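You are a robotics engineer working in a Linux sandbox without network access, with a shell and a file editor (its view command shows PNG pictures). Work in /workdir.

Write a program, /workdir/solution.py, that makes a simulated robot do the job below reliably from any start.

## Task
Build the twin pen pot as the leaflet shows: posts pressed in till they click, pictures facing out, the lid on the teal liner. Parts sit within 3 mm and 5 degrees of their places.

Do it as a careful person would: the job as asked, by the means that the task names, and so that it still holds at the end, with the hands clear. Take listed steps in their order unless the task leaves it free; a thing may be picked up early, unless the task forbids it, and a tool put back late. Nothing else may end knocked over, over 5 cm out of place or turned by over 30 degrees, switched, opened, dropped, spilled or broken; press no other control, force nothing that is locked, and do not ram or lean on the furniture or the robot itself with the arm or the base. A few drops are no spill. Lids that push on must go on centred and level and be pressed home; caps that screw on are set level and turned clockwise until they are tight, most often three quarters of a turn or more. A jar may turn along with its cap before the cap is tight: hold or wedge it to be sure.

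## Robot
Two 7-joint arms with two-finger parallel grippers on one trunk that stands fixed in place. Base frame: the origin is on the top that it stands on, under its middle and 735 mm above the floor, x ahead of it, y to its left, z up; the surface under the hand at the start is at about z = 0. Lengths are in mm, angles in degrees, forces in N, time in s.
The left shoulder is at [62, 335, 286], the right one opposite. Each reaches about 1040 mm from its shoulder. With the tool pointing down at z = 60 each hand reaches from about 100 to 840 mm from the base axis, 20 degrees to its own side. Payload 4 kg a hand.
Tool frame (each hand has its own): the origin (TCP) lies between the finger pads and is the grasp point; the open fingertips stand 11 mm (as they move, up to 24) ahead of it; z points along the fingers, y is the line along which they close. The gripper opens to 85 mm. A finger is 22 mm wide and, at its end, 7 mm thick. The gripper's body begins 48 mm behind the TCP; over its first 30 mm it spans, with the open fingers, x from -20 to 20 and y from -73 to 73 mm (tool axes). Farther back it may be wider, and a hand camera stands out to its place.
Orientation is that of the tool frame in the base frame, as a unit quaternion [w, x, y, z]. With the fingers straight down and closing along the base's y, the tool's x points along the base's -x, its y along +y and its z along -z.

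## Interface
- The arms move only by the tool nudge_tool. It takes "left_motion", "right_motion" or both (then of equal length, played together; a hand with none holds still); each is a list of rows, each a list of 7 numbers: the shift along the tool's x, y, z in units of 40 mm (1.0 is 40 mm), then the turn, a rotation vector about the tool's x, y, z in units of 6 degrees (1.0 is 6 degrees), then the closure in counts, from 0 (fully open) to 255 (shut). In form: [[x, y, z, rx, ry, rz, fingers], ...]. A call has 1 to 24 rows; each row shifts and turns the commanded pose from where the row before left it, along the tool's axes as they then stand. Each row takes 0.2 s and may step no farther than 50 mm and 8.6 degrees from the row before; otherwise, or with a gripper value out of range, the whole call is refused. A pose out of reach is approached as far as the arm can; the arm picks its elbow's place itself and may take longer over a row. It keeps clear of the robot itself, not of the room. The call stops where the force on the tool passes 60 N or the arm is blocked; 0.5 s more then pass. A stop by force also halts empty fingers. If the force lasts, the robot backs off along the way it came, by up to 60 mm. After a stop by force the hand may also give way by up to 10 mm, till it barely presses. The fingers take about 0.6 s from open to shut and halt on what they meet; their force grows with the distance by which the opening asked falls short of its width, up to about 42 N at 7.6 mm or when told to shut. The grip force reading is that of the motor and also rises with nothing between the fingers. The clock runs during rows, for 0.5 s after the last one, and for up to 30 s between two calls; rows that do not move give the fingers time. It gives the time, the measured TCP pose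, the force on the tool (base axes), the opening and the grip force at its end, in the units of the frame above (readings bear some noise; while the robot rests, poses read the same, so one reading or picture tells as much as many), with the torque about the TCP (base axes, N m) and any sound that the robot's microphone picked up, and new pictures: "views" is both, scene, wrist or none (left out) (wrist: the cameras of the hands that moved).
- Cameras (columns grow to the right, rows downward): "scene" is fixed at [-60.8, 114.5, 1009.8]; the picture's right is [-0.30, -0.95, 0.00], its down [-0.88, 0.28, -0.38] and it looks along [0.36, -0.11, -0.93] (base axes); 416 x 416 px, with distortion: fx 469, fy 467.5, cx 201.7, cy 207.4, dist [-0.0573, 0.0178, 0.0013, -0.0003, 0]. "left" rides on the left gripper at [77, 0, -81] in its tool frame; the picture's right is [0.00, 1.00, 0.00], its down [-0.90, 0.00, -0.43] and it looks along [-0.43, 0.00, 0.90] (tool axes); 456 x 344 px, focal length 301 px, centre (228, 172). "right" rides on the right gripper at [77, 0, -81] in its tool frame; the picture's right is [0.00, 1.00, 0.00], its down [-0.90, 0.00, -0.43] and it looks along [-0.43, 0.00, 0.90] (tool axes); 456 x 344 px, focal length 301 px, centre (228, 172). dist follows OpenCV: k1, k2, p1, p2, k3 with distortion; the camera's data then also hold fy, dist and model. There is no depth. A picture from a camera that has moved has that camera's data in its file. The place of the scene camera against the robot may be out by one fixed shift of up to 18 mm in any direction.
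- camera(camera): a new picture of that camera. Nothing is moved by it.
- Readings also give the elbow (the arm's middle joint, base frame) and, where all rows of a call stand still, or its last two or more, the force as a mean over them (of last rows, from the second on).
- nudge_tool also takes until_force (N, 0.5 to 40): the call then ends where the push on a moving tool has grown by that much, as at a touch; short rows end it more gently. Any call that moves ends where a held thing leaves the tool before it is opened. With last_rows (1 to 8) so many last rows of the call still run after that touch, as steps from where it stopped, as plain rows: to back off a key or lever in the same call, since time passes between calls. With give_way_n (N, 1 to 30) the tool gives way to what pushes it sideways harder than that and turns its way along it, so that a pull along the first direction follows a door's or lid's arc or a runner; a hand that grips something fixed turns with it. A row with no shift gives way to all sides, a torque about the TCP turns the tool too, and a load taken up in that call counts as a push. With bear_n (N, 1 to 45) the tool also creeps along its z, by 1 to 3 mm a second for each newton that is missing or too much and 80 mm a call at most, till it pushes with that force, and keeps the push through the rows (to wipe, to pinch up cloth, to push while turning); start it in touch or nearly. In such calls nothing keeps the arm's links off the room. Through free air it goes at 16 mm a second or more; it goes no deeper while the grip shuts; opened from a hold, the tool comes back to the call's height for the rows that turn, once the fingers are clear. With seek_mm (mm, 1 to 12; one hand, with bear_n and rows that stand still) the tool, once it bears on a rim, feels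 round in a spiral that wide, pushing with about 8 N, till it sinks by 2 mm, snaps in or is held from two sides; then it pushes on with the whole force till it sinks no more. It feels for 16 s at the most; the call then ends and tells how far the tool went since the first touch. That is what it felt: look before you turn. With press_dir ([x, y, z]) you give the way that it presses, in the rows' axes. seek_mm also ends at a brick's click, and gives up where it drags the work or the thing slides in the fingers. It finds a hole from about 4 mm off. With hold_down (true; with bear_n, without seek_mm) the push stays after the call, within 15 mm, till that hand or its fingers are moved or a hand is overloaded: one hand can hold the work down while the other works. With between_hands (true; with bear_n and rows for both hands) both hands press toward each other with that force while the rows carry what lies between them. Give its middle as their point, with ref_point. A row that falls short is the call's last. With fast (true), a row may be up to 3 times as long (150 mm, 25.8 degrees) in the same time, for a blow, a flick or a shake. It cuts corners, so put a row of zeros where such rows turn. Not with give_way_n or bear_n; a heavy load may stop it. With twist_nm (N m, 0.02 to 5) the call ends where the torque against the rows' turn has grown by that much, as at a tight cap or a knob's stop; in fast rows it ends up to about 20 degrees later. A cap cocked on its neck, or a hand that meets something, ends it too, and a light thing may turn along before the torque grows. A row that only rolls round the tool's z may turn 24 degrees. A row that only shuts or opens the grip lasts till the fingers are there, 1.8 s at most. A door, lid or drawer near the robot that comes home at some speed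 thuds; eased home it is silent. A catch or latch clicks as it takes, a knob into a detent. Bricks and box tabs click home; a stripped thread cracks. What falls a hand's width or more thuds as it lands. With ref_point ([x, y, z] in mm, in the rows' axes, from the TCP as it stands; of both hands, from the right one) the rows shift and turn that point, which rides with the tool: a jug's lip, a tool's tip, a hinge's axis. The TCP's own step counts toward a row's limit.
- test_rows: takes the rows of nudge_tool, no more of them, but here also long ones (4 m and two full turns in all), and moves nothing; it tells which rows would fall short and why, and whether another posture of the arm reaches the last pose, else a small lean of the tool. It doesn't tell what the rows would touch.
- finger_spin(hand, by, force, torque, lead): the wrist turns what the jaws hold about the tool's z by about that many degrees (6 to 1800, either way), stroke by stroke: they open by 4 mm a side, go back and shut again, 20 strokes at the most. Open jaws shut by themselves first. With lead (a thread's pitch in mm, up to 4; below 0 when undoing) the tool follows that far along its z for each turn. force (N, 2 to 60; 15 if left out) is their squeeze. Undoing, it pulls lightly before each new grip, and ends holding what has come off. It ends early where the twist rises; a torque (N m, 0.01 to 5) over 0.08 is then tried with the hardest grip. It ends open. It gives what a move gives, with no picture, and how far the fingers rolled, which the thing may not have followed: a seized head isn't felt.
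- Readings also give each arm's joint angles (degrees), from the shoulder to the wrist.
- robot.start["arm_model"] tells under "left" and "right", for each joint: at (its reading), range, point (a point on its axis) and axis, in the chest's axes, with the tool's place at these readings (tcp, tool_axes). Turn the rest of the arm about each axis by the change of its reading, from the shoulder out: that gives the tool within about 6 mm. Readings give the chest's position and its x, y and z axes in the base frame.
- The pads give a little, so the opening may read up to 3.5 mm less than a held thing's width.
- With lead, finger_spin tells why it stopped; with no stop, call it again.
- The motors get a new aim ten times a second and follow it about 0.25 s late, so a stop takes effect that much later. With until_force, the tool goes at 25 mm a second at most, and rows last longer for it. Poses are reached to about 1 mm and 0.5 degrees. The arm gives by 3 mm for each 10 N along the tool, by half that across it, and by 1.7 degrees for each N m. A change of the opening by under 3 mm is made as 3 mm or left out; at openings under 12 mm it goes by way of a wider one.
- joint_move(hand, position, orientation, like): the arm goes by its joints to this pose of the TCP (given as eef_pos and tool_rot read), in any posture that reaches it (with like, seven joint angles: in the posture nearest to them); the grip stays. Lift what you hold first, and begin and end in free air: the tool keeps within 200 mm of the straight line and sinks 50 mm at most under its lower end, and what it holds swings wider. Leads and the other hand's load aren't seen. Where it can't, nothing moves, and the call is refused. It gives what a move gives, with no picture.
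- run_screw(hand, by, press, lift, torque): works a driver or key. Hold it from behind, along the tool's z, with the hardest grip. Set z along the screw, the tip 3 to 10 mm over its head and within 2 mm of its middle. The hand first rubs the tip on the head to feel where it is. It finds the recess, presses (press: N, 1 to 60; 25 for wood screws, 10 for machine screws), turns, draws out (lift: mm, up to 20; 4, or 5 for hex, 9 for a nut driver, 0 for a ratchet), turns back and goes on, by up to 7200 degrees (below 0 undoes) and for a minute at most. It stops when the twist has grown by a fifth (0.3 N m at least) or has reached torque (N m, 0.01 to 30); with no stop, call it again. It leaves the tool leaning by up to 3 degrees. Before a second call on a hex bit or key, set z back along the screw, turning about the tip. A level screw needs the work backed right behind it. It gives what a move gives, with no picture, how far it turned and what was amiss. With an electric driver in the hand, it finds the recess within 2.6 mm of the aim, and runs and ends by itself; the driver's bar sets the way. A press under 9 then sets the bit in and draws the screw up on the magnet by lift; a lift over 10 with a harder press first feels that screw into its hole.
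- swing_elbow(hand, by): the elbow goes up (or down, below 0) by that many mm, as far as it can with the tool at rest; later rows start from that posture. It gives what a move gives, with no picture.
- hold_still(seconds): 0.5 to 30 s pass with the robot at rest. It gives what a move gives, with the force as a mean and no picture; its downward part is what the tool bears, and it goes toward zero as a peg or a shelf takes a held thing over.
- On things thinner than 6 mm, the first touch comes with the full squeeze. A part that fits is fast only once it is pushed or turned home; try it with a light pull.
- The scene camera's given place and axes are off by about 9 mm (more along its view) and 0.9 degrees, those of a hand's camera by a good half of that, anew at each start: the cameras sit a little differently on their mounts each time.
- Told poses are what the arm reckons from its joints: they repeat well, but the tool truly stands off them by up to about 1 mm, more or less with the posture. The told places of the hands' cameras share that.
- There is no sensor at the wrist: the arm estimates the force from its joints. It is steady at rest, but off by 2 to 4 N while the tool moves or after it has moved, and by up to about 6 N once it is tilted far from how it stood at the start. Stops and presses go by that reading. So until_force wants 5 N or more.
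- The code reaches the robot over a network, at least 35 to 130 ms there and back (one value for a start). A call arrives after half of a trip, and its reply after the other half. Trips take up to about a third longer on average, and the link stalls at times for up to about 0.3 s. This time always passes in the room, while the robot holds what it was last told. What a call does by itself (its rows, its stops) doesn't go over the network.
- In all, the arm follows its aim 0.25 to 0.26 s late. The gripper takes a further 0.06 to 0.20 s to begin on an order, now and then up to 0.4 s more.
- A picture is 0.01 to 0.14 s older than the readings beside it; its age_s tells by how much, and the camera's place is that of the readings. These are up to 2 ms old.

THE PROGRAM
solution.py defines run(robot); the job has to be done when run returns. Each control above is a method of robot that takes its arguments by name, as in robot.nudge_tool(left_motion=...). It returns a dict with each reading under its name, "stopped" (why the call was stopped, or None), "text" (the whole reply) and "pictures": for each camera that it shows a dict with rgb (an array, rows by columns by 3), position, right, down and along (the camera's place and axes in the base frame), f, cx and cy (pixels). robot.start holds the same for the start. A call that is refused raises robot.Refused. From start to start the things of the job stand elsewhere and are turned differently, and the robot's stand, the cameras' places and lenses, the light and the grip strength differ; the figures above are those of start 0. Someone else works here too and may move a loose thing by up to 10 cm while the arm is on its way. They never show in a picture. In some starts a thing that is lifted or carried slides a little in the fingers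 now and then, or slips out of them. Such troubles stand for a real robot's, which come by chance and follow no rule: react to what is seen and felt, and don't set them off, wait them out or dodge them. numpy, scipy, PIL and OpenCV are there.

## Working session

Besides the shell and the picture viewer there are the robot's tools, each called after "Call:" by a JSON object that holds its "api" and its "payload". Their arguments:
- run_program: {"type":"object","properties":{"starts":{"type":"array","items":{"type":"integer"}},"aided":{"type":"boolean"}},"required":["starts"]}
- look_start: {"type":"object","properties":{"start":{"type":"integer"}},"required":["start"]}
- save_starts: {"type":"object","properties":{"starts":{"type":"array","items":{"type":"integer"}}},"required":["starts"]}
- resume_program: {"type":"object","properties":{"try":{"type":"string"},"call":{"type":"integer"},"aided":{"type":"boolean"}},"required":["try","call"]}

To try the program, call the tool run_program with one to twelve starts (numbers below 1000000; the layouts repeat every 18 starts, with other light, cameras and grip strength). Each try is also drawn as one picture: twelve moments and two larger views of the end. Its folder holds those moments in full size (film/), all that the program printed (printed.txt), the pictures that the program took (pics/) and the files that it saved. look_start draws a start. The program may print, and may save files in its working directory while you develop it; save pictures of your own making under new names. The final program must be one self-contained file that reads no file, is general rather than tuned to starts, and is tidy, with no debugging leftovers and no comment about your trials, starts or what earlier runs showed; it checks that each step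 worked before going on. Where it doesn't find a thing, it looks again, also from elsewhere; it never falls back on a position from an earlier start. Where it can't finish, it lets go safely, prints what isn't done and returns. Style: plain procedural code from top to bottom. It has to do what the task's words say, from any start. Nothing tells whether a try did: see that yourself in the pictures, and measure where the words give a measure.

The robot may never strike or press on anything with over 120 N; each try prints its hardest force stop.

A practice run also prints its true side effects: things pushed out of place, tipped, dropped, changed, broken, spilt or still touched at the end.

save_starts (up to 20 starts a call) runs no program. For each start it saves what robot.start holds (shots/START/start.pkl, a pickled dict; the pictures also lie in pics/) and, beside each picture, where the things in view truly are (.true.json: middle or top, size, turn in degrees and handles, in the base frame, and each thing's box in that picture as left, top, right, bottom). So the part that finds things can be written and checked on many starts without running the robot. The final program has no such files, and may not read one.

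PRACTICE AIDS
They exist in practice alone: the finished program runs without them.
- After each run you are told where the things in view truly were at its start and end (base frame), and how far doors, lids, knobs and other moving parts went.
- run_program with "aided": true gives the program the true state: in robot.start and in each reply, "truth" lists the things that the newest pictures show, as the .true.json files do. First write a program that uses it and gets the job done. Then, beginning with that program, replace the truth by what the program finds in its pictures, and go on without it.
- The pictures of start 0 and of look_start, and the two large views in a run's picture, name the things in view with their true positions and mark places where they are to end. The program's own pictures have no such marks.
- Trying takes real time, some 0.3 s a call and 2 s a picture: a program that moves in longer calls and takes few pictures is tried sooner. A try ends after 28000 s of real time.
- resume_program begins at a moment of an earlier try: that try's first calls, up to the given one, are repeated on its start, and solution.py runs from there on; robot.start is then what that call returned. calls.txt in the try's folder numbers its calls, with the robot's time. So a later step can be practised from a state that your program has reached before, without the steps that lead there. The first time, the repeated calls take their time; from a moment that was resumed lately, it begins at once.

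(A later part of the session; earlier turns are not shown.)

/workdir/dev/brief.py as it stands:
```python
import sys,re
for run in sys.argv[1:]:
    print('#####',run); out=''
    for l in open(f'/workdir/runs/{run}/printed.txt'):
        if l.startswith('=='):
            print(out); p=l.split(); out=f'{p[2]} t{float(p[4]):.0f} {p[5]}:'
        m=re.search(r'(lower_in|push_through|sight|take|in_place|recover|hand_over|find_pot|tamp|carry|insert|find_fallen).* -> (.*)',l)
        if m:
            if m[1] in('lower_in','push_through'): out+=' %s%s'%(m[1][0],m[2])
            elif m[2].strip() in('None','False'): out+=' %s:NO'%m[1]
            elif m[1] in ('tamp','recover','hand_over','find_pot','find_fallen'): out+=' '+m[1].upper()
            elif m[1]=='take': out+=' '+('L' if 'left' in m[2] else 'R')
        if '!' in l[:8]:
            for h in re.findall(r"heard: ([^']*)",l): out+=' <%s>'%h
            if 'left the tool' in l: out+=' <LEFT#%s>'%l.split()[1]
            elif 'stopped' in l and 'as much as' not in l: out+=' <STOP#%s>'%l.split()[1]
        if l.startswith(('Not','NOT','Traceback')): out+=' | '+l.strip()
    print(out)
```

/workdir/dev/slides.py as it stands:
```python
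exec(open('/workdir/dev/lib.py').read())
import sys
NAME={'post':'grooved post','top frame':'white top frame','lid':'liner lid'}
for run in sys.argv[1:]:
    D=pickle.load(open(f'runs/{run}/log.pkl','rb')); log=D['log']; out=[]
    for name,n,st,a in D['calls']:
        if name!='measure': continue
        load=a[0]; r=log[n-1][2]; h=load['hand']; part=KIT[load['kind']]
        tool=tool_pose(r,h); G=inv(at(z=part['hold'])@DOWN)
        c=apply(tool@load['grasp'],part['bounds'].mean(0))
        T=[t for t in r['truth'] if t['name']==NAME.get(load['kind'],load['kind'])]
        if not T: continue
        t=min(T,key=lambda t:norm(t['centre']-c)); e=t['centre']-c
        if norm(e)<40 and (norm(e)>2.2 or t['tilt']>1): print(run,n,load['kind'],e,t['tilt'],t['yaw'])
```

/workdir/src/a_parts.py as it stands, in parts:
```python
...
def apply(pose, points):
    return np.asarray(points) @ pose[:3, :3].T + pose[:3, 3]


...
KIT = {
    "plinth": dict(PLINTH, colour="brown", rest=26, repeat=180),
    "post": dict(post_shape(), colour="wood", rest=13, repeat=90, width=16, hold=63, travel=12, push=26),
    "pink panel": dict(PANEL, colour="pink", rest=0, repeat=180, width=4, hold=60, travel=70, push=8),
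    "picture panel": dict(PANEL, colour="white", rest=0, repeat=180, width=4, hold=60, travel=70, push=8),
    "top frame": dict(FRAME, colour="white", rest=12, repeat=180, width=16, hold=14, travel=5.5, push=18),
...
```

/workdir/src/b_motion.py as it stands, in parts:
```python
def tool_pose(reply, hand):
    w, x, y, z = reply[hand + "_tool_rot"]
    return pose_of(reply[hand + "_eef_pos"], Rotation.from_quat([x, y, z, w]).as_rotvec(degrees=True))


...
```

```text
                                                                                                                                                                                                                                                                                                                                                                                                                                                                                                                                                                                                                                                                                                                                                                                                                                                                                                                                                                                                                                                                                                                                                                                                                                                                                                                                                                                                                                                                                                                                                                                                                                                                                                                                                                                                                                                                                                                                                                                                     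                                                                                                                                                                                                                                                                                                                                                                                                                                                                 
END built 10 real 975 s cpu 105 {'left': '[-1.89 -0.89 -5.91|-0.2 -0.2 -0.5]', 'right': '[-7.17 -5.05 -1.58|0.3 -0.2 -0.3]'}

start 10: the program ran to its end; ended at 709 s after 253 calls; force stops 0; side effects: none; picture: runs/013_start10/film.png
truly, at the start (base frame, mm): pen pot plinth middle [310.0, 98.0, 22.0], turned -90.0 degrees; picture panel middle [445.0, -170.0, 44.0], turned -90.0 degrees; picture panel middle [385.0, -170.0, 44.0], turned -90.0 degrees; picture panel middle [325.0, -170.0, 44.0], turned -90.0 degrees; picture panel middle [265.0, -170.0, 44.0], turned -90.0 degrees; pink panel middle [445.0, -262.0, 44.0], turned -90.0 degrees; pink panel middle [385.0, -262.0, 44.0], turned -90.0 degrees; pink panel middle [325.0, -262.0, 44.0], turned -90.0 degrees; white top frame middle [435.0, 255.0, 24.0], turned -90.0 degrees; red liner middle [435.0, 124.0, 53.0], turned -90.0 degrees; teal liner middle [435.0, 44.0, 53.0], turned -90.0 degrees; liner lid middle [255.0, -262.0, 21.0], turned -90.0 degrees; grooved post middle [280.0, 232.0, 54.0], turned -90.0 degrees; grooved post middle [280.0, 280.0, 54.0], turned -90.0 degrees; grooved post middle [280.0, 328.0, 54.0], turned -90.0 degrees; grooved post middle [335.0, 232.0, 54.0], turned -90.0 degrees
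truly, at the end (base frame, mm): pen pot plinth middle [307.0, 99.0, 22.0], turned -90.0 degrees; picture panel middle [275.0, 131.0, 70.0], turned -90.0 degrees; picture panel middle [361.0, -154.0, 23.0], turned -86.0 degrees; picture panel middle [344.0, 80.0, 62.0], turned -76.0 degrees; picture panel middle [264.0, -170.0, 44.0], turned -90.0 degrees; pink panel middle [307.0, 98.0, 70.0], turned 0.0 degrees; pink panel middle [307.0, 163.0, 70.0], turned 0.0 degrees; pink panel middle [307.0, 34.0, 70.0], turned 0.0 degrees; white top frame middle [414.0, 218.0, 20.0], turned -87.0 degrees; red liner middle [314.0, 132.0, 79.0], turned -108.0 degrees; teal liner middle [394.0, 59.0, 53.0], turned 26.0 degrees; liner lid middle [254.0, -262.0, 21.0], turned -90.0 degrees; grooved post middle [339.0, 99.0, 67.0], turned -89.0 degrees; grooved post middle [340.0, 35.0, 67.0], turned -89.0 degrees; grooved post middle [276.0, 34.0, 67.0], turned -90.0 degrees; grooved post middle [275.0, 162.0, 67.0], turned -90.0 degrees
                                                                                                                                                                                                                                                                                                                                                                                                                                                                                                                                                                                                                                                                                                                                                                                                                                                                                                                                                                                                                                                                                                                                                                                                                                                                                                                                                                                                             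                                                                                                                                                                                                                                                                                                                                                                                                                                                                                                                                                                                                                                                                                                                                                                                                                                                                                                                                                                                                                                                              
END built 10 real 965 s cpu 103 {'left': '[-1.05 3.49 13.47|0.3 0.2 -0.1]', 'right': '[2.86 3.62 10.27|0.2 -0.1 -0.3]'}

start 11: the program ran to its end; ended at 586 s after 216 calls; force stops 0; side effects: none; picture: runs/013_start11/film.png
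truly, at the start (base frame, mm): pen pot plinth middle [310.0, 98.0, 22.0], turned -90.0 degrees; picture panel middle [445.0, -170.0, 44.0], turned -90.0 degrees; picture panel middle [385.0, -170.0, 44.0], turned -90.0 degrees; picture panel middle [325.0, -170.0, 44.0], turned -90.0 degrees; pink panel middle [445.0, -262.0, 44.0], turned -90.0 degrees; pink panel middle [385.0, -262.0, 44.0], turned -90.0 degrees; pink panel middle [325.0, -262.0, 44.0], turned -90.0 degrees; white top frame middle [435.0, 255.0, 24.0], turned -90.0 degrees; red liner middle [435.0, 124.0, 53.0], turned -90.0 degrees; teal liner middle [435.0, 44.0, 53.0], turned -90.0 degrees; liner lid middle [255.0, -262.0, 21.0], turned -90.0 degrees; grooved post middle [280.0, 232.0, 54.0], turned -90.0 degrees; grooved post middle [280.0, 280.0, 54.0], turned -90.0 degrees; grooved post middle [280.0, 328.0, 54.0], turned -90.0 degrees; grooved post middle [335.0, 232.0, 54.0], turned -90.0 degrees; grooved post middle [335.0, 280.0, 54.0], turned -90.0 degrees
truly, at the end (base frame, mm): pen pot plinth middle [310.0, 98.0, 22.0], turned -90.0 degrees; picture panel middle [278.0, 130.0, 70.0], turned -89.0 degrees; picture panel middle [278.0, 66.0, 70.0], turned -89.0 degrees; picture panel middle [342.0, 131.0, 70.0], turned 90.0 degrees; picture panel middle [263.0, -171.0, 44.0], turned -90.0 degrees; pink panel middle [310.0, 34.0, 70.0], turned 0.0 degrees; pink panel middle [309.0, 162.0, 70.0], turned 0.0 degrees; pink panel middle [310.0, 98.0, 70.0], turned 180.0 degrees; white top frame middle [435.0, 255.0, 24.0], turned -90.0 degrees; red liner middle [435.0, 124.0, 53.0], turned -90.0 degrees; teal liner middle [435.0, 44.0, 53.0], turned -90.0 degrees; liner lid middle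 [255.0, -262.0, 21.0], turned -90.0 degrees; grooved post middle [342.0, 162.0, 67.0], turned -90.0 degrees; grooved post middle [278.0, 98.0, 67.0], turned -90.0 degrees; grooved post middle [342.0, 34.0, 67.0], turned -90.0 degrees; grooved post middle [278.0, 162.0, 67.0], turned -90.0 degrees
                                                                                                                                                                                                                                                                                                                                                                                                                                                                                                                                                                                                                                                                                                                                                                                                                                                                                                                                                                                                                                                                                                                                                                                                                                                                                                                                                                                                                                                                                                                                                                                                                                                                                                                                                                                                                                                                                                                                                                                                                                                                                                                                                                                     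                                                                                                                                                                                                                                                                                       
END built 12 real 907 s cpu 107 {'left': '[4.23 -1.16 2.83|-0.4 -0.2 0.3]', 'right': '[1.57 0.45 5.30|-0.0 -0.0 0.5]'}

start 12: the program ran to its end; ended at 457 s after 145 calls; force stops 0; side effects: none; picture: runs/013_start12/film.png
truly, at the start (base frame, mm): pen pot plinth middle [310.0, 98.0, 22.0], turned -90.0 degrees; picture panel middle [445.0, -170.0, 44.0], turned -90.0 degrees; picture panel middle [385.0, -170.0, 44.0], turned -90.0 degrees; picture panel middle [325.0, -170.0, 44.0], turned -90.0 degrees; picture panel middle [265.0, -170.0, 44.0], turned -90.0 degrees; pink panel middle [445.0, -262.0, 44.0], turned -90.0 degrees; pink panel middle [385.0, -262.0, 44.0], turned -90.0 degrees; pink panel middle [325.0, -262.0, 44.0], turned -90.0 degrees; white top frame middle [435.0, 255.0, 24.0], turned -90.0 degrees; red liner middle [435.0, 124.0, 53.0], turned -90.0 degrees; teal liner middle [435.0, 44.0, 53.0], turned -90.0 degrees; liner lid middle [255.0, -262.0, 21.0], turned -90.0 degrees; grooved post middle [280.0, 232.0, 54.0], turned -90.0 degrees; grooved post middle [280.0, 280.0, 54.0], turned -90.0 degrees; grooved post middle [280.0, 328.0, 54.0], turned -90.0 degrees; grooved post middle [335.0, 232.0, 54.0], turned -90.0 degrees
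truly, at the end (base frame, mm): pen pot plinth middle [310.0, 96.0, 22.0], turned -89.0 degrees; picture panel middle [445.0, -170.0, 44.0], turned -90.0 degrees; picture panel middle [385.0, -170.0, 44.0], turned -90.0 degrees; picture panel middle [325.0, -170.0, 44.0], turned -90.0 degrees; picture panel middle [265.0, -170.0, 44.0], turned -90.0 degrees; pink panel middle [445.0, -262.0, 44.0], turned -90.0 degrees; pink panel middle [325.0, -262.0, 44.0], turned -90.0 degrees; white top frame middle [435.0, 255.0, 24.0], turned -90.0 degrees; red liner middle [435.0, 124.0, 53.0], turned -90.0 degrees; teal liner middle [383.0, -34.0, 32.0], turned -3.0 degrees; grooved post middle [310.0, 220.0, 66.0], turned -89.0 degrees; grooved post middle [335.0, 232.0, 54.0], turned -90.0 degrees; orange t-shirt middle [261.0, 587.0, 38.0], its own corners (two of the hem, then the upper outer ends) [[188.0, 587.0, 1.0], [260.0, 601.0, 1.0], [314.0, 494.0, 1.0], [212.0, 672.0, 1.0]], the middle of its top edge [340.0, 578.0, 7.0], 19% lying open
                                                                                                                                                                                                                                                                                                                                                                                                                                                                                                                                                                                                                                                                                                                                                                                                                                                                                                                                                                                                                                                                                                                                                                                                                                                                                                                                                                                           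                                                                                                                                                                                                                                                                                                                                                                                                                                                                                                                                                                                                                                                                                                                                                                                                                                                                                                                                                                                                                                                                                    
END built 4 real 670 s cpu 85 {'left': '[2.99 0.15 1.67|0.2 0.6 -0.4]', 'right': '[3.39 -6.67 10.03|0.0 -0.7 0.2]'}

start 13: the program ran to its end; ended at 583 s after 194 calls; force stops 0; side effects: none; picture: runs/013_start13/film.png
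truly, at the start (base frame, mm): pen pot plinth middle [310.0, 98.0, 22.0], turned -90.0 degrees; picture panel middle [445.0, -170.0, 44.0], turned -90.0 degrees; picture panel middle [385.0, -170.0, 44.0], turned -90.0 degrees; picture panel middle [325.0, -170.0, 44.0], turned -90.0 degrees; picture panel middle [265.0, -170.0, 44.0], turned -90.0 degrees; pink panel middle [445.0, -262.0, 44.0], turned -90.0 degrees; pink panel middle [385.0, -262.0, 44.0], turned -90.0 degrees; pink panel middle [325.0, -262.0, 44.0], turned -90.0 degrees; white top frame middle [435.0, 255.0, 24.0], turned -90.0 degrees; red liner middle [435.0, 124.0, 53.0], turned -90.0 degrees; teal liner middle [435.0, 44.0, 53.0], turned -90.0 degrees; liner lid middle [255.0, -262.0, 21.0], turned -90.0 degrees; grooved post middle [280.0, 232.0, 54.0], turned -90.0 degrees; grooved post middle [280.0, 280.0, 54.0], turned -90.0 degrees; grooved post middle [280.0, 328.0, 54.0], turned -90.0 degrees; grooved post middle [335.0, 232.0, 54.0], turned -90.0 degrees
truly, at the end (base frame, mm): pen pot plinth middle [310.0, 98.0, 22.0], turned -90.0 degrees; picture panel middle [359.0, -51.0, 11.0], turned 154.0 degrees; picture panel middle [385.0, -170.0, 44.0], turned -90.0 degrees; picture panel middle [328.0, -170.0, 43.0], turned -90.0 degrees; picture panel middle [262.0, -170.0, 43.0], turned -90.0 degrees; pink panel middle [445.0, -262.0, 44.0], turned -90.0 degrees; pink panel middle [310.0, 162.0, 70.0], turned 0.0 degrees; pink panel middle [270.0, -92.0, 17.0], turned -45.0 degrees; white top frame middle [434.0, 258.0, 24.0], turned -90.0 degrees; red liner middle [435.0, 124.0, 53.0], turned -90.0 degrees; teal liner middle [481.0, 47.0, 32.0], turned -91.0 degrees; liner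 lid middle [265.0, -323.0, 21.0], turned -92.0 degrees; grooved post middle [278.0, 98.0, 67.0], turned -90.0 degrees; grooved post middle [342.0, 98.0, 67.0], turned -90.0 degrees; grooved post middle [278.0, 34.0, 67.0], turned -90.0 degrees; grooved post middle [279.0, 162.0, 67.0], turned -90.0 degrees
                                                                                                                                                                                                                                                                                                                                                                                                                                                                                                                                                                                                                                                                                                                                                                                                                                                                                                                                                                                                                                                                                                                                                                                                                                                                                                                                                                                                                                                                                                                                                                                                                                                                                                                                                                                                                                                                                                                                                                                                                                                                                                                                                                           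                                                                                                                                                                                                                                                                                                
END built 7 real 803 s cpu 93 {'left': '[-3.41 0.81 6.70|0.2 -0.6 0.1]', 'right': '[-0.07 -7.15 -6.78|-0.1 -0.4 -0.5]'}

start 14: the program ran to its end; ended at 715 s after 246 calls; force stops 0; side effects: none; picture: runs/013_start14/film.png
truly, at the start (base frame, mm): pen pot plinth middle [310.0, 98.0, 22.0], turned -90.0 degrees; picture panel middle [445.0, -170.0, 44.0], turned -90.0 degrees; picture panel middle [385.0, -170.0, 44.0], turned -90.0 degrees; picture panel middle [325.0, -170.0, 44.0], turned -90.0 degrees; picture panel middle [265.0, -170.0, 44.0], turned -90.0 degrees; pink panel middle [445.0, -262.0, 44.0], turned -90.0 degrees; pink panel middle [385.0, -262.0, 44.0], turned -90.0 degrees; pink panel middle [325.0, -262.0, 44.0], turned -90.0 degrees; white top frame middle [435.0, 255.0, 24.0], turned -90.0 degrees; red liner middle [435.0, 124.0, 53.0], turned -90.0 degrees; teal liner middle [435.0, 44.0, 53.0], turned -90.0 degrees; liner lid middle [255.0, -262.0, 21.0], turned -90.0 degrees; grooved post middle [280.0, 232.0, 54.0], turned -90.0 degrees; grooved post middle [280.0, 280.0, 54.0], turned -90.0 degrees; grooved post middle [280.0, 328.0, 54.0], turned -90.0 degrees; grooved post middle [335.0, 232.0, 54.0], turned -90.0 degrees
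truly, at the end (base frame, mm): pen pot plinth middle [309.0, 99.0, 22.0], turned -90.0 degrees; picture panel middle [392.0, -3.0, 11.0], turned 148.0 degrees; picture panel middle [272.0, 217.0, 31.0], turned -27.0 degrees; picture panel middle [325.0, -170.0, 44.0], turned -90.0 degrees; picture panel middle [265.0, -170.0, 44.0], turned -90.0 degrees; pink panel middle [308.0, 164.0, 70.0], turned 0.0 degrees; pink panel middle [310.0, 36.0, 70.0], turned -180.0 degrees; pink panel middle [309.0, 99.0, 70.0], turned -179.0 degrees; white top frame middle [440.0, 258.0, 24.0], turned -90.0 degrees; red liner middle [381.0, 117.0, 32.0], turned 0.0 degrees; teal liner middle [439.0, 48.0, 53.0], turned -99.0 degrees; liner lid middle [261.0, -237.0, 21.0], turned -92.0 degrees; grooved post middle [278.0, 35.0, 67.0], turned -89.0 degrees; grooved post middle [341.0, 100.0, 67.0], turned -90.0 degrees; grooved post middle [342.0, 36.0, 67.0], turned -91.0 degrees; grooved post middle [277.0, 163.0, 67.0], turned -88.0 degrees
                                                                                                                                                                                                                                                                                                                                                                                                                                                                                                                                                                                                                                                                                                                                                                                                                                                                                                                                                                                                                                                                                                                                                                                                                                                                                                                                                                                                        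                                                                                                                                                                                                                                                                                                                                                                                                                                                                                                                                                                                                                                                                                                                                                                                                                                                                                                                                                                                                                                                                    
END built 9 real 970 s cpu 105 {'left': '[0.05 -1.17 -4.62|-0.3 0.2 -0.6]', 'right': '[-3.48 2.24 5.61|0.2 -0.1 0.7]'}

start 15: the program ran to its end; ended at 434 s after 130 calls; force stops 0; side effects: none; picture: runs/013_start15/film.png
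truly, at the start (base frame, mm): pen pot plinth middle [310.0, 98.0, 22.0], turned -90.0 degrees; picture panel middle [445.0, -170.0, 44.0], turned -90.0 degrees; picture panel middle [385.0, -170.0, 44.0], turned -90.0 degrees; picture panel middle [325.0, -170.0, 44.0], turned -90.0 degrees; picture panel middle [265.0, -170.0, 44.0], turned -90.0 degrees; pink panel middle [445.0, -262.0, 44.0], turned -90.0 degrees; pink panel middle [385.0, -262.0, 44.0], turned -90.0 degrees; pink panel middle [325.0, -262.0, 44.0], turned -90.0 degrees; white top frame middle [435.0, 255.0, 24.0], turned -90.0 degrees; red liner middle [435.0, 124.0, 53.0], turned -90.0 degrees; teal liner middle [435.0, 44.0, 53.0], turned -90.0 degrees; liner lid middle [255.0, -262.0, 21.0], turned -90.0 degrees; grooved post middle [280.0, 232.0, 54.0], turned -90.0 degrees; grooved post middle [280.0, 280.0, 54.0], turned -90.0 degrees; grooved post middle [280.0, 328.0, 54.0], turned -90.0 degrees; grooved post middle [335.0, 232.0, 54.0], turned -90.0 degrees
truly, at the end (base frame, mm): pen pot plinth middle [310.0, 97.0, 22.0], turned -90.0 degrees; picture panel middle [445.0, -170.0, 44.0], turned -90.0 degrees; picture panel middle [385.0, -170.0, 44.0], turned -90.0 degrees; picture panel middle [325.0, -170.0, 44.0], turned -90.0 degrees; picture panel middle [265.0, -170.0, 44.0], turned -90.0 degrees; pink panel middle [445.0, -262.0, 44.0], turned -90.0 degrees; pink panel middle [321.0, 12.0, 41.0], turned 169.0 degrees; pink panel middle [325.0, -262.0, 44.0], turned -90.0 degrees; white top frame middle [405.0, 176.0, 20.0], turned -85.0 degrees; red liner middle [334.0, 128.0, 79.0], turned -88.0 degrees; teal liner middle [456.0, 51.0, 32.0], turned -101.0 degrees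; liner lid middle [255.0, -262.0, 21.0], turned -90.0 degrees; grooved post middle [280.0, 232.0, 54.0], turned -87.0 degrees; grooved post middle [279.0, 33.0, 67.0], turned -90.0 degrees; grooved post middle [343.0, 33.0, 67.0], turned -91.0 degrees; grooved post middle [335.0, 232.0, 54.0], turned -90.0 degrees
                                                                                                                                                                                                                                                                                                                                                                                                                                                                                                                                                                                                                                                                                                                                                                                                                                                                                                                                                                                                                                                                                                                                                                                                                                                                                                                                                                                                                                                                                                                                                                                                                                                                                                                                                                                                                                                                                                                                                                                                                                                                                                                                                                   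                                                                                                                                                                                                                                                                                                           
END built 2 real 607 s cpu 80 {'left': '[-0.78 -0.92 5.09|0.8 0.3 0.7]', 'right': '[-2.31 3.52 2.72|0.6 -0.2 -0.3]'}

start 16: the program ran to its end; ended at 635 s after 218 calls; force stops 0; side effects: none; picture: runs/013_start16/film.png
truly, at the start (base frame, mm): pen pot plinth middle [310.0, 98.0, 22.0], turned -90.0 degrees; picture panel middle [445.0, -170.0, 44.0], turned -90.0 degrees; picture panel middle [385.0, -170.0, 44.0], turned -90.0 degrees; picture panel middle [325.0, -170.0, 44.0], turned -90.0 degrees; picture panel middle [265.0, -170.0, 44.0], turned -90.0 degrees; pink panel middle [445.0, -262.0, 44.0], turned -90.0 degrees; pink panel middle [385.0, -262.0, 44.0], turned -90.0 degrees; pink panel middle [325.0, -262.0, 44.0], turned -90.0 degrees; white top frame middle [435.0, 255.0, 24.0], turned -90.0 degrees; red liner middle [435.0, 124.0, 53.0], turned -90.0 degrees; teal liner middle [435.0, 44.0, 53.0], turned -90.0 degrees; liner lid middle [255.0, -262.0, 21.0], turned -90.0 degrees; grooved post middle [280.0, 232.0, 54.0], turned -90.0 degrees; grooved post middle [280.0, 280.0, 54.0], turned -90.0 degrees; grooved post middle [280.0, 328.0, 54.0], turned -90.0 degrees; grooved post middle [335.0, 232.0, 54.0], turned -90.0 degrees
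truly, at the end (base frame, mm): pen pot plinth middle [311.0, 99.0, 22.0], turned -90.0 degrees; picture panel middle [445.0, -170.0, 44.0], turned -90.0 degrees; picture panel middle [325.0, -170.0, 44.0], turned -90.0 degrees; picture panel middle [265.0, -170.0, 44.0], turned -90.0 degrees; pink panel middle [448.0, -262.0, 43.0], turned -90.0 degrees; pink panel middle [311.0, 163.0, 70.0], turned -1.0 degrees; white top frame middle [344.0, 125.0, 70.0], turned -75.0 degrees; red liner middle [310.0, 57.0, 114.0], turned -1.0 degrees; teal liner middle [435.0, 44.0, 53.0], turned -90.0 degrees; liner lid middle [257.0, -246.0, 21.0], turned -79.0 degrees; grooved post middle [278.0, 35.0, 67.0], turned -91.0 degrees; grooved post middle [279.0, 99.0, 67.0], turned -91.0 degrees; grooved post middle [279.0, 163.0, 67.0], turned -90.0 degrees; grooved post middle [343.0, 99.0, 67.0], turned -91.0 degrees; grooved post middle [343.0, 163.0, 67.0], turned -90.0 degrees; orange t-shirt middle [261.0, 587.0, 38.0], its own corners (two of the hem, then the upper outer ends) [[188.0, 587.0, 1.0], [260.0, 601.0, 1.0], [314.0, 494.0, 1.0], [212.0, 672.0, 1.0]], the middle of its top edge [340.0, 578.0, 7.0], 19% lying open
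                                                                                                                                                                                                                                                                                                                                                                                                                                                                                                                                                                                                                                                                                                                                                                                                                                                                                                                                                                                                                                                                                                                                                                                                                                                                                                                                                                                                                                                                                                                                                                                                                                                                                                                                                                                                                                                                                                                                                                                                                                                                                                                                                                                                                                                                                                                                                                                                                                                                             
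END built 7 real 863 s cpu 99 {'left': '[1.87 -4.79 0.58|-0.5 0.0 -0.3]', 'right': '[-5.57 1.09 -3.17|0.4 0.8 -0.6]'}
```

```bash
cd /workdir; python3 dev/brief.py 013_start{7,8,9,10,11,12,13,14,15,16} | grep -v -E "^[0-9]+ t[0-9]+ [a-z]+: [LR] l-?[01]\.[0-9]+( <snap>)?$" | grep -v '^$' | cut -c1-170; python3 dev/slides.py 013_start{7,8,9,10,11,12,13,14,15,16}; grep -h DROP runs/013_*/printed.txt | sed -E "s/\[\{'name': '[a-z ]*', 'centre': //; s/'size': [^]]*\], //; s/\.0//g; s/'//g" | sort
```

```text
##### 013_start7
46 t204 post: L l0.76 <snap> L <thud> L <thud> L L <thud> L
##### 013_start8
59 t236 post: L <LEFT#65> carry:NO | Not done: the post was lost
##### 013_start9
156 t449 picture: R l0.18 R <thud> R L <thud> L L
##### 013_start10
131 t404 pink: R l2.78 p2.28 | NOT HOME pink panel 2.277832558600224
150 t445 picture: R l-0.04 R <thud> R <thud> L L L <thud>
##### 013_start11
202 t562 picture: L <LEFT#211> carry:NO | Not done: the picture panel was lost
##### 013_start12
17 t112 post: L l11.26 l0.88 <snap>
61 t240 post: L l0.91 <snap> L <thud> take:NO L <thud> L R <thud>
##### 013_start13
96 t321 pink: R l0.57 R R <thud> L <thud> R <thud> take:NO
##### 013_start14
97 t328 pink: R l1.73 | NOT HOME pink panel 1.7297158876246073
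121 t387 pink: R l2.08 p0.68
142 t433 pink: R l-0.01 R L <thud> R <thud> L <thud> L
##### 013_start15
32 t171 post: R l0.50 <snap> R <thud> R <thud> R <thud> R <thud> L
##### 013_start16
65 t248 post: L l11.42 l11.27 l11.08 l0.76 <snap>
89 t308 post: L l9.94 p0.64 <snap>
116 t370 pink: R l0.29 R <thud> L R L L <thud>
013_start9 40 post [-0.44 -0.08 -2.63] 0 -90.0
013_start9 43 post [-0.9   1.95  1.29] 1 -90.0
013_start10 40 post [0.12 1.31 2.21] 0 -89.0
013_start10 140 pink panel [-1.3  -0.09 -1.99] 1 1.0
013_start11 173 picture panel [-0.1   0.24 -6.17] 0 -90.0
013_start12 55 post [-1.25 -1.29  2.1 ] 0 -89.0
013_start12 56 post [-1.28 -1.3   2.15] 0 -89.0
013_start14 50 post [2.22 0.26 0.33] 0 -89.0
013_start14 112 pink panel [ 0.82  0.16 -2.3 ] 0 -1.0
013_start14 127 pink panel [ 0.59  0.05 -6.29] 1 -180.0
013_start14 130 pink panel [ 0.67 -0.56 -2.8 ] 1 -180.0
013_start14 132 pink panel [-0.59 -1.27 -0.94] 3 -179.0
013_start16 73 post [3.21 0.67 0.46] 0 -90.0
013_start16 74 post [2.81 0.87 0.4 ] 0 -91.0
013_start16 77 post [2.8  0.92 0.31] 0 -90.0
013_start16 80 post [2.72 0.91 1.37] 0 -90.0
013_start16 81 post [2.83 1.03 0.74] 0 -90.0
013_start16 84 post [3.5  0.35 0.38] 0 -90.0
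013_start16 111 post [1.8  1.34 0.47] 0 -90.0
DROP lid [253, -261, 21], yaw: -99, tilt: 0, foot_top_z: [9, 34]}]
DROP lid [257, -246, 21], yaw: -79, tilt: 0, foot_top_z: [9, 34]}]
DROP lid [261, -237, 21], yaw: -92, tilt: 0, foot_top_z: [9, 34]}]
DROP lid [290, -71, 21], yaw: -89, tilt: 0, foot_top_z: [9, 34]}]
DROP lid [304, -14, 21], yaw: -90, tilt: 0, foot_top_z: [9, 34]}]
DROP picture panel [272, 217, 31], yaw: -27, tilt: 98, foot_top_z: [22, 40]}]
DROP picture panel [334, 55, 69], yaw: -156, tilt: 9, foot_top_z: [35, 104]}]
DROP picture panel [345, 80, 62], yaw: -76, tilt: 90, foot_top_z: [35, 89]}]
DROP picture panel [355, -23, 36], yaw: -179, tilt: 90, foot_top_z: [9, 64]}]
DROP picture panel [359, -51, 11], yaw: 154, tilt: 90, foot_top_z: [9, 13]}]
DROP picture panel [362, -154, 23], yaw: -86, tilt: 90, foot_top_z: [21, 25]}]
DROP picture panel [392, -3, 11], yaw: 148, tilt: 90, foot_top_z: [9, 13]}]
DROP pink panel [270, -92, 17], yaw: -45, tilt: 84, foot_top_z: [9, 25]}]
DROP pink panel [321, 12, 41], yaw: 169, tilt: 23, foot_top_z: [9, 74]}]
DROP pink panel [380, -65, 11], yaw: -52, tilt: 90, foot_top_z: [9, 13]}]
DROP pink panel [404, 58, 11], yaw: 176, tilt: 90, foot_top_z: [9, 13]}]
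DROP pink panel [448, -262, 43], yaw: -90, tilt: 6, foot_top_z: [9, 78]}]
DROP post [223, 271, 20], yaw: -90, tilt: 100, foot_top_z: [5, 36]}]
DROP post [280, 232, 54], yaw: -87, tilt: 0, foot_top_z: [10, 98]}]
DROP post [310, 220, 66], yaw: -89, tilt: 0, foot_top_z: [22, 110]}]
DROP post []
DROP red liner [115, 159, 23], yaw: 48, tilt: 90, foot_top_z: [0, 46]}]
DROP red liner [310, 57, 114], yaw: -1, tilt: 90, foot_top_z: [81, 147]}]
DROP red liner [314, 132, 79], yaw: -108, tilt: 0, foot_top_z: [35, 123]}]
DROP red liner [334, 128, 79], yaw: -88, tilt: 0, foot_top_z: [35, 123]}]
DROP red liner [381, 117, 32], yaw: 0, tilt: 90, foot_top_z: [9, 55]}]
DROP red liner [411, 103, 32], yaw: -33, tilt: 90, foot_top_z: [9, 55]}]
DROP teal liner [383, -34, 32], yaw: 3, tilt: 90, foot_top_z: [9, 55]}]
DROP teal liner [395, 60, 53], yaw: 25, tilt: 0, foot_top_z: [9, 97]}]
DROP teal liner [406, 149, 43], yaw: -90, tilt: 78, foot_top_z: [9, 77]}]
DROP teal liner [456, 51, 32], yaw: -101, tilt: 90, foot_top_z: [9, 55]}]
DROP teal liner [481, 47, 32], yaw: -91, tilt: 90, foot_top_z: [9, 55]}]
DROP top frame [345, 122, 71], yaw: -83, tilt: 51, foot_top_z: [15, 128]}]
DROP top frame [359, 195, 68], yaw: -100, tilt: 44, foot_top_z: [9, 127]}]
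DROP top frame [405, 176, 20], yaw: -85, tilt: 169, foot_top_z: [9, 30]}]
DROP top frame [415, 218, 20], yaw: -87, tilt: 11, foot_top_z: [9, 30]}]
DROP top frame [434, 258, 24], yaw: -90, tilt: 0, foot_top_z: [21, 27]}]
DROP top frame [439, 257, 24], yaw: -90, tilt: 0, foot_top_z: [21, 27]}]
```

```bash
cd /workdir; cat > dev/trueslide.py <<'E'
exec(open('/workdir/dev/lib.py').read())
import sys
NAME={'post':'grooved post','top frame':'white top frame','lid':'liner lid'}
for run in sys.argv[1:]:
    D=pickle.load(open(f'runs/{run}/log.pkl','rb')); log=D['log']; G0=None; rows=[]; show=False
    C=[c for c in D['calls'] if c[0] in('fit_part','measure')]+[('fit_part',0,0,0)]
    for j,(name,n,st,a) in enumerate(C):
        if name=='fit_part':
            if show: print(run,kind); print('\n'.join(rows))
            G0=None; rows=[]; show=False; continue
        load=a[0]; r=log[n-1][2]; h=load['hand']; kind=load['kind']; part=KIT[kind]
        if G0 is None: G0=load['grasp']
        tool=tool_pose(r,h); mid=part['bounds'].mean(0); c=apply(tool@G0,mid)
        T=[t for t in r['truth'] if t['name']==NAME.get(kind,kind)]
        if not T: continue
        t=min(T,key=lambda t:norm(t['centre']-c)); e=(t['centre']-c)@tool[:3,:3]
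        if norm(e)>40: continue
        rows.append(f"   {n} true {e} tilt {t['tilt']} prior {apply(load['grasp'],mid)-apply(G0,mid)}")
        show|=bool(norm(e)>2.7 or t['tilt']>1)
E
python3 dev/trueslide.py 013_start{7,8,9,10,11,12,13,14,15,16}; python3 - <<'E'
import pickle
for s,n,h in((8,65,'left'),(11,211,'left')):
    log=pickle.load(open(f'/workdir/runs/013_start{s}/log.pkl','rb'))['log']
    for i in range(n-3,n+1): r=log[i][2]; print(s,i+1,r['time'],r[h+'_eef_pos'],r[h+'_gripper_width'],r[h+'_grasp_force'],(r['stopped'] or '')[:20],len(log[i][1].get(h+'_motion',[])))
    print([ (t['centre'],t['tilt']) for r in log[-3:] for t in r[2]['truth'] if t['tilt']>3])
E
```

```text
013_start9 post
   40 true [-0.09 -0.45  2.63] tilt 0 prior [0. 0. 0.]
   42 true [ 0.1  -0.15  3.33] tilt 0 prior [-1.53  0.32  4.31]
   43 true [ 0.44 -0.49  2.93] tilt 1 prior [-1.49  0.41  4.23]
013_start11 picture panel
   173 true [ 0.26 -0.1   6.17] tilt 0 prior [0. 0. 0.]
   176 true [0.35 0.27 5.17] tilt 0 prior [ 0.5  -0.67  4.85]
013_start14 pink panel
   127 true [ 0.59 -0.04  6.29] tilt 1 prior [0. 0. 0.]
   130 true [0.54 0.01 6.4 ] tilt 1 prior [-0.19 -0.58  3.62]
   132 true [0.29 0.39 5.92] tilt 3 prior [ 0.92 -0.88  5.01]
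8 63 244.4 [335.9, 232.5, 85.2] 16.1 33.8  1
8 64 245.8 [336.5, 232.9, 100.7] 16.1 33.3  4
8 65 246.9 [335.7, 233.0, 191.0] 0.0 26.6 stopped in row 4 (le 12
8 66 247.7 [336.0, 232.8, 191.2] 0.0 26.6  1Traceback (most recent call last):
  File "<stdin>", line 5, in <module>
KeyError: 'tilt'
```

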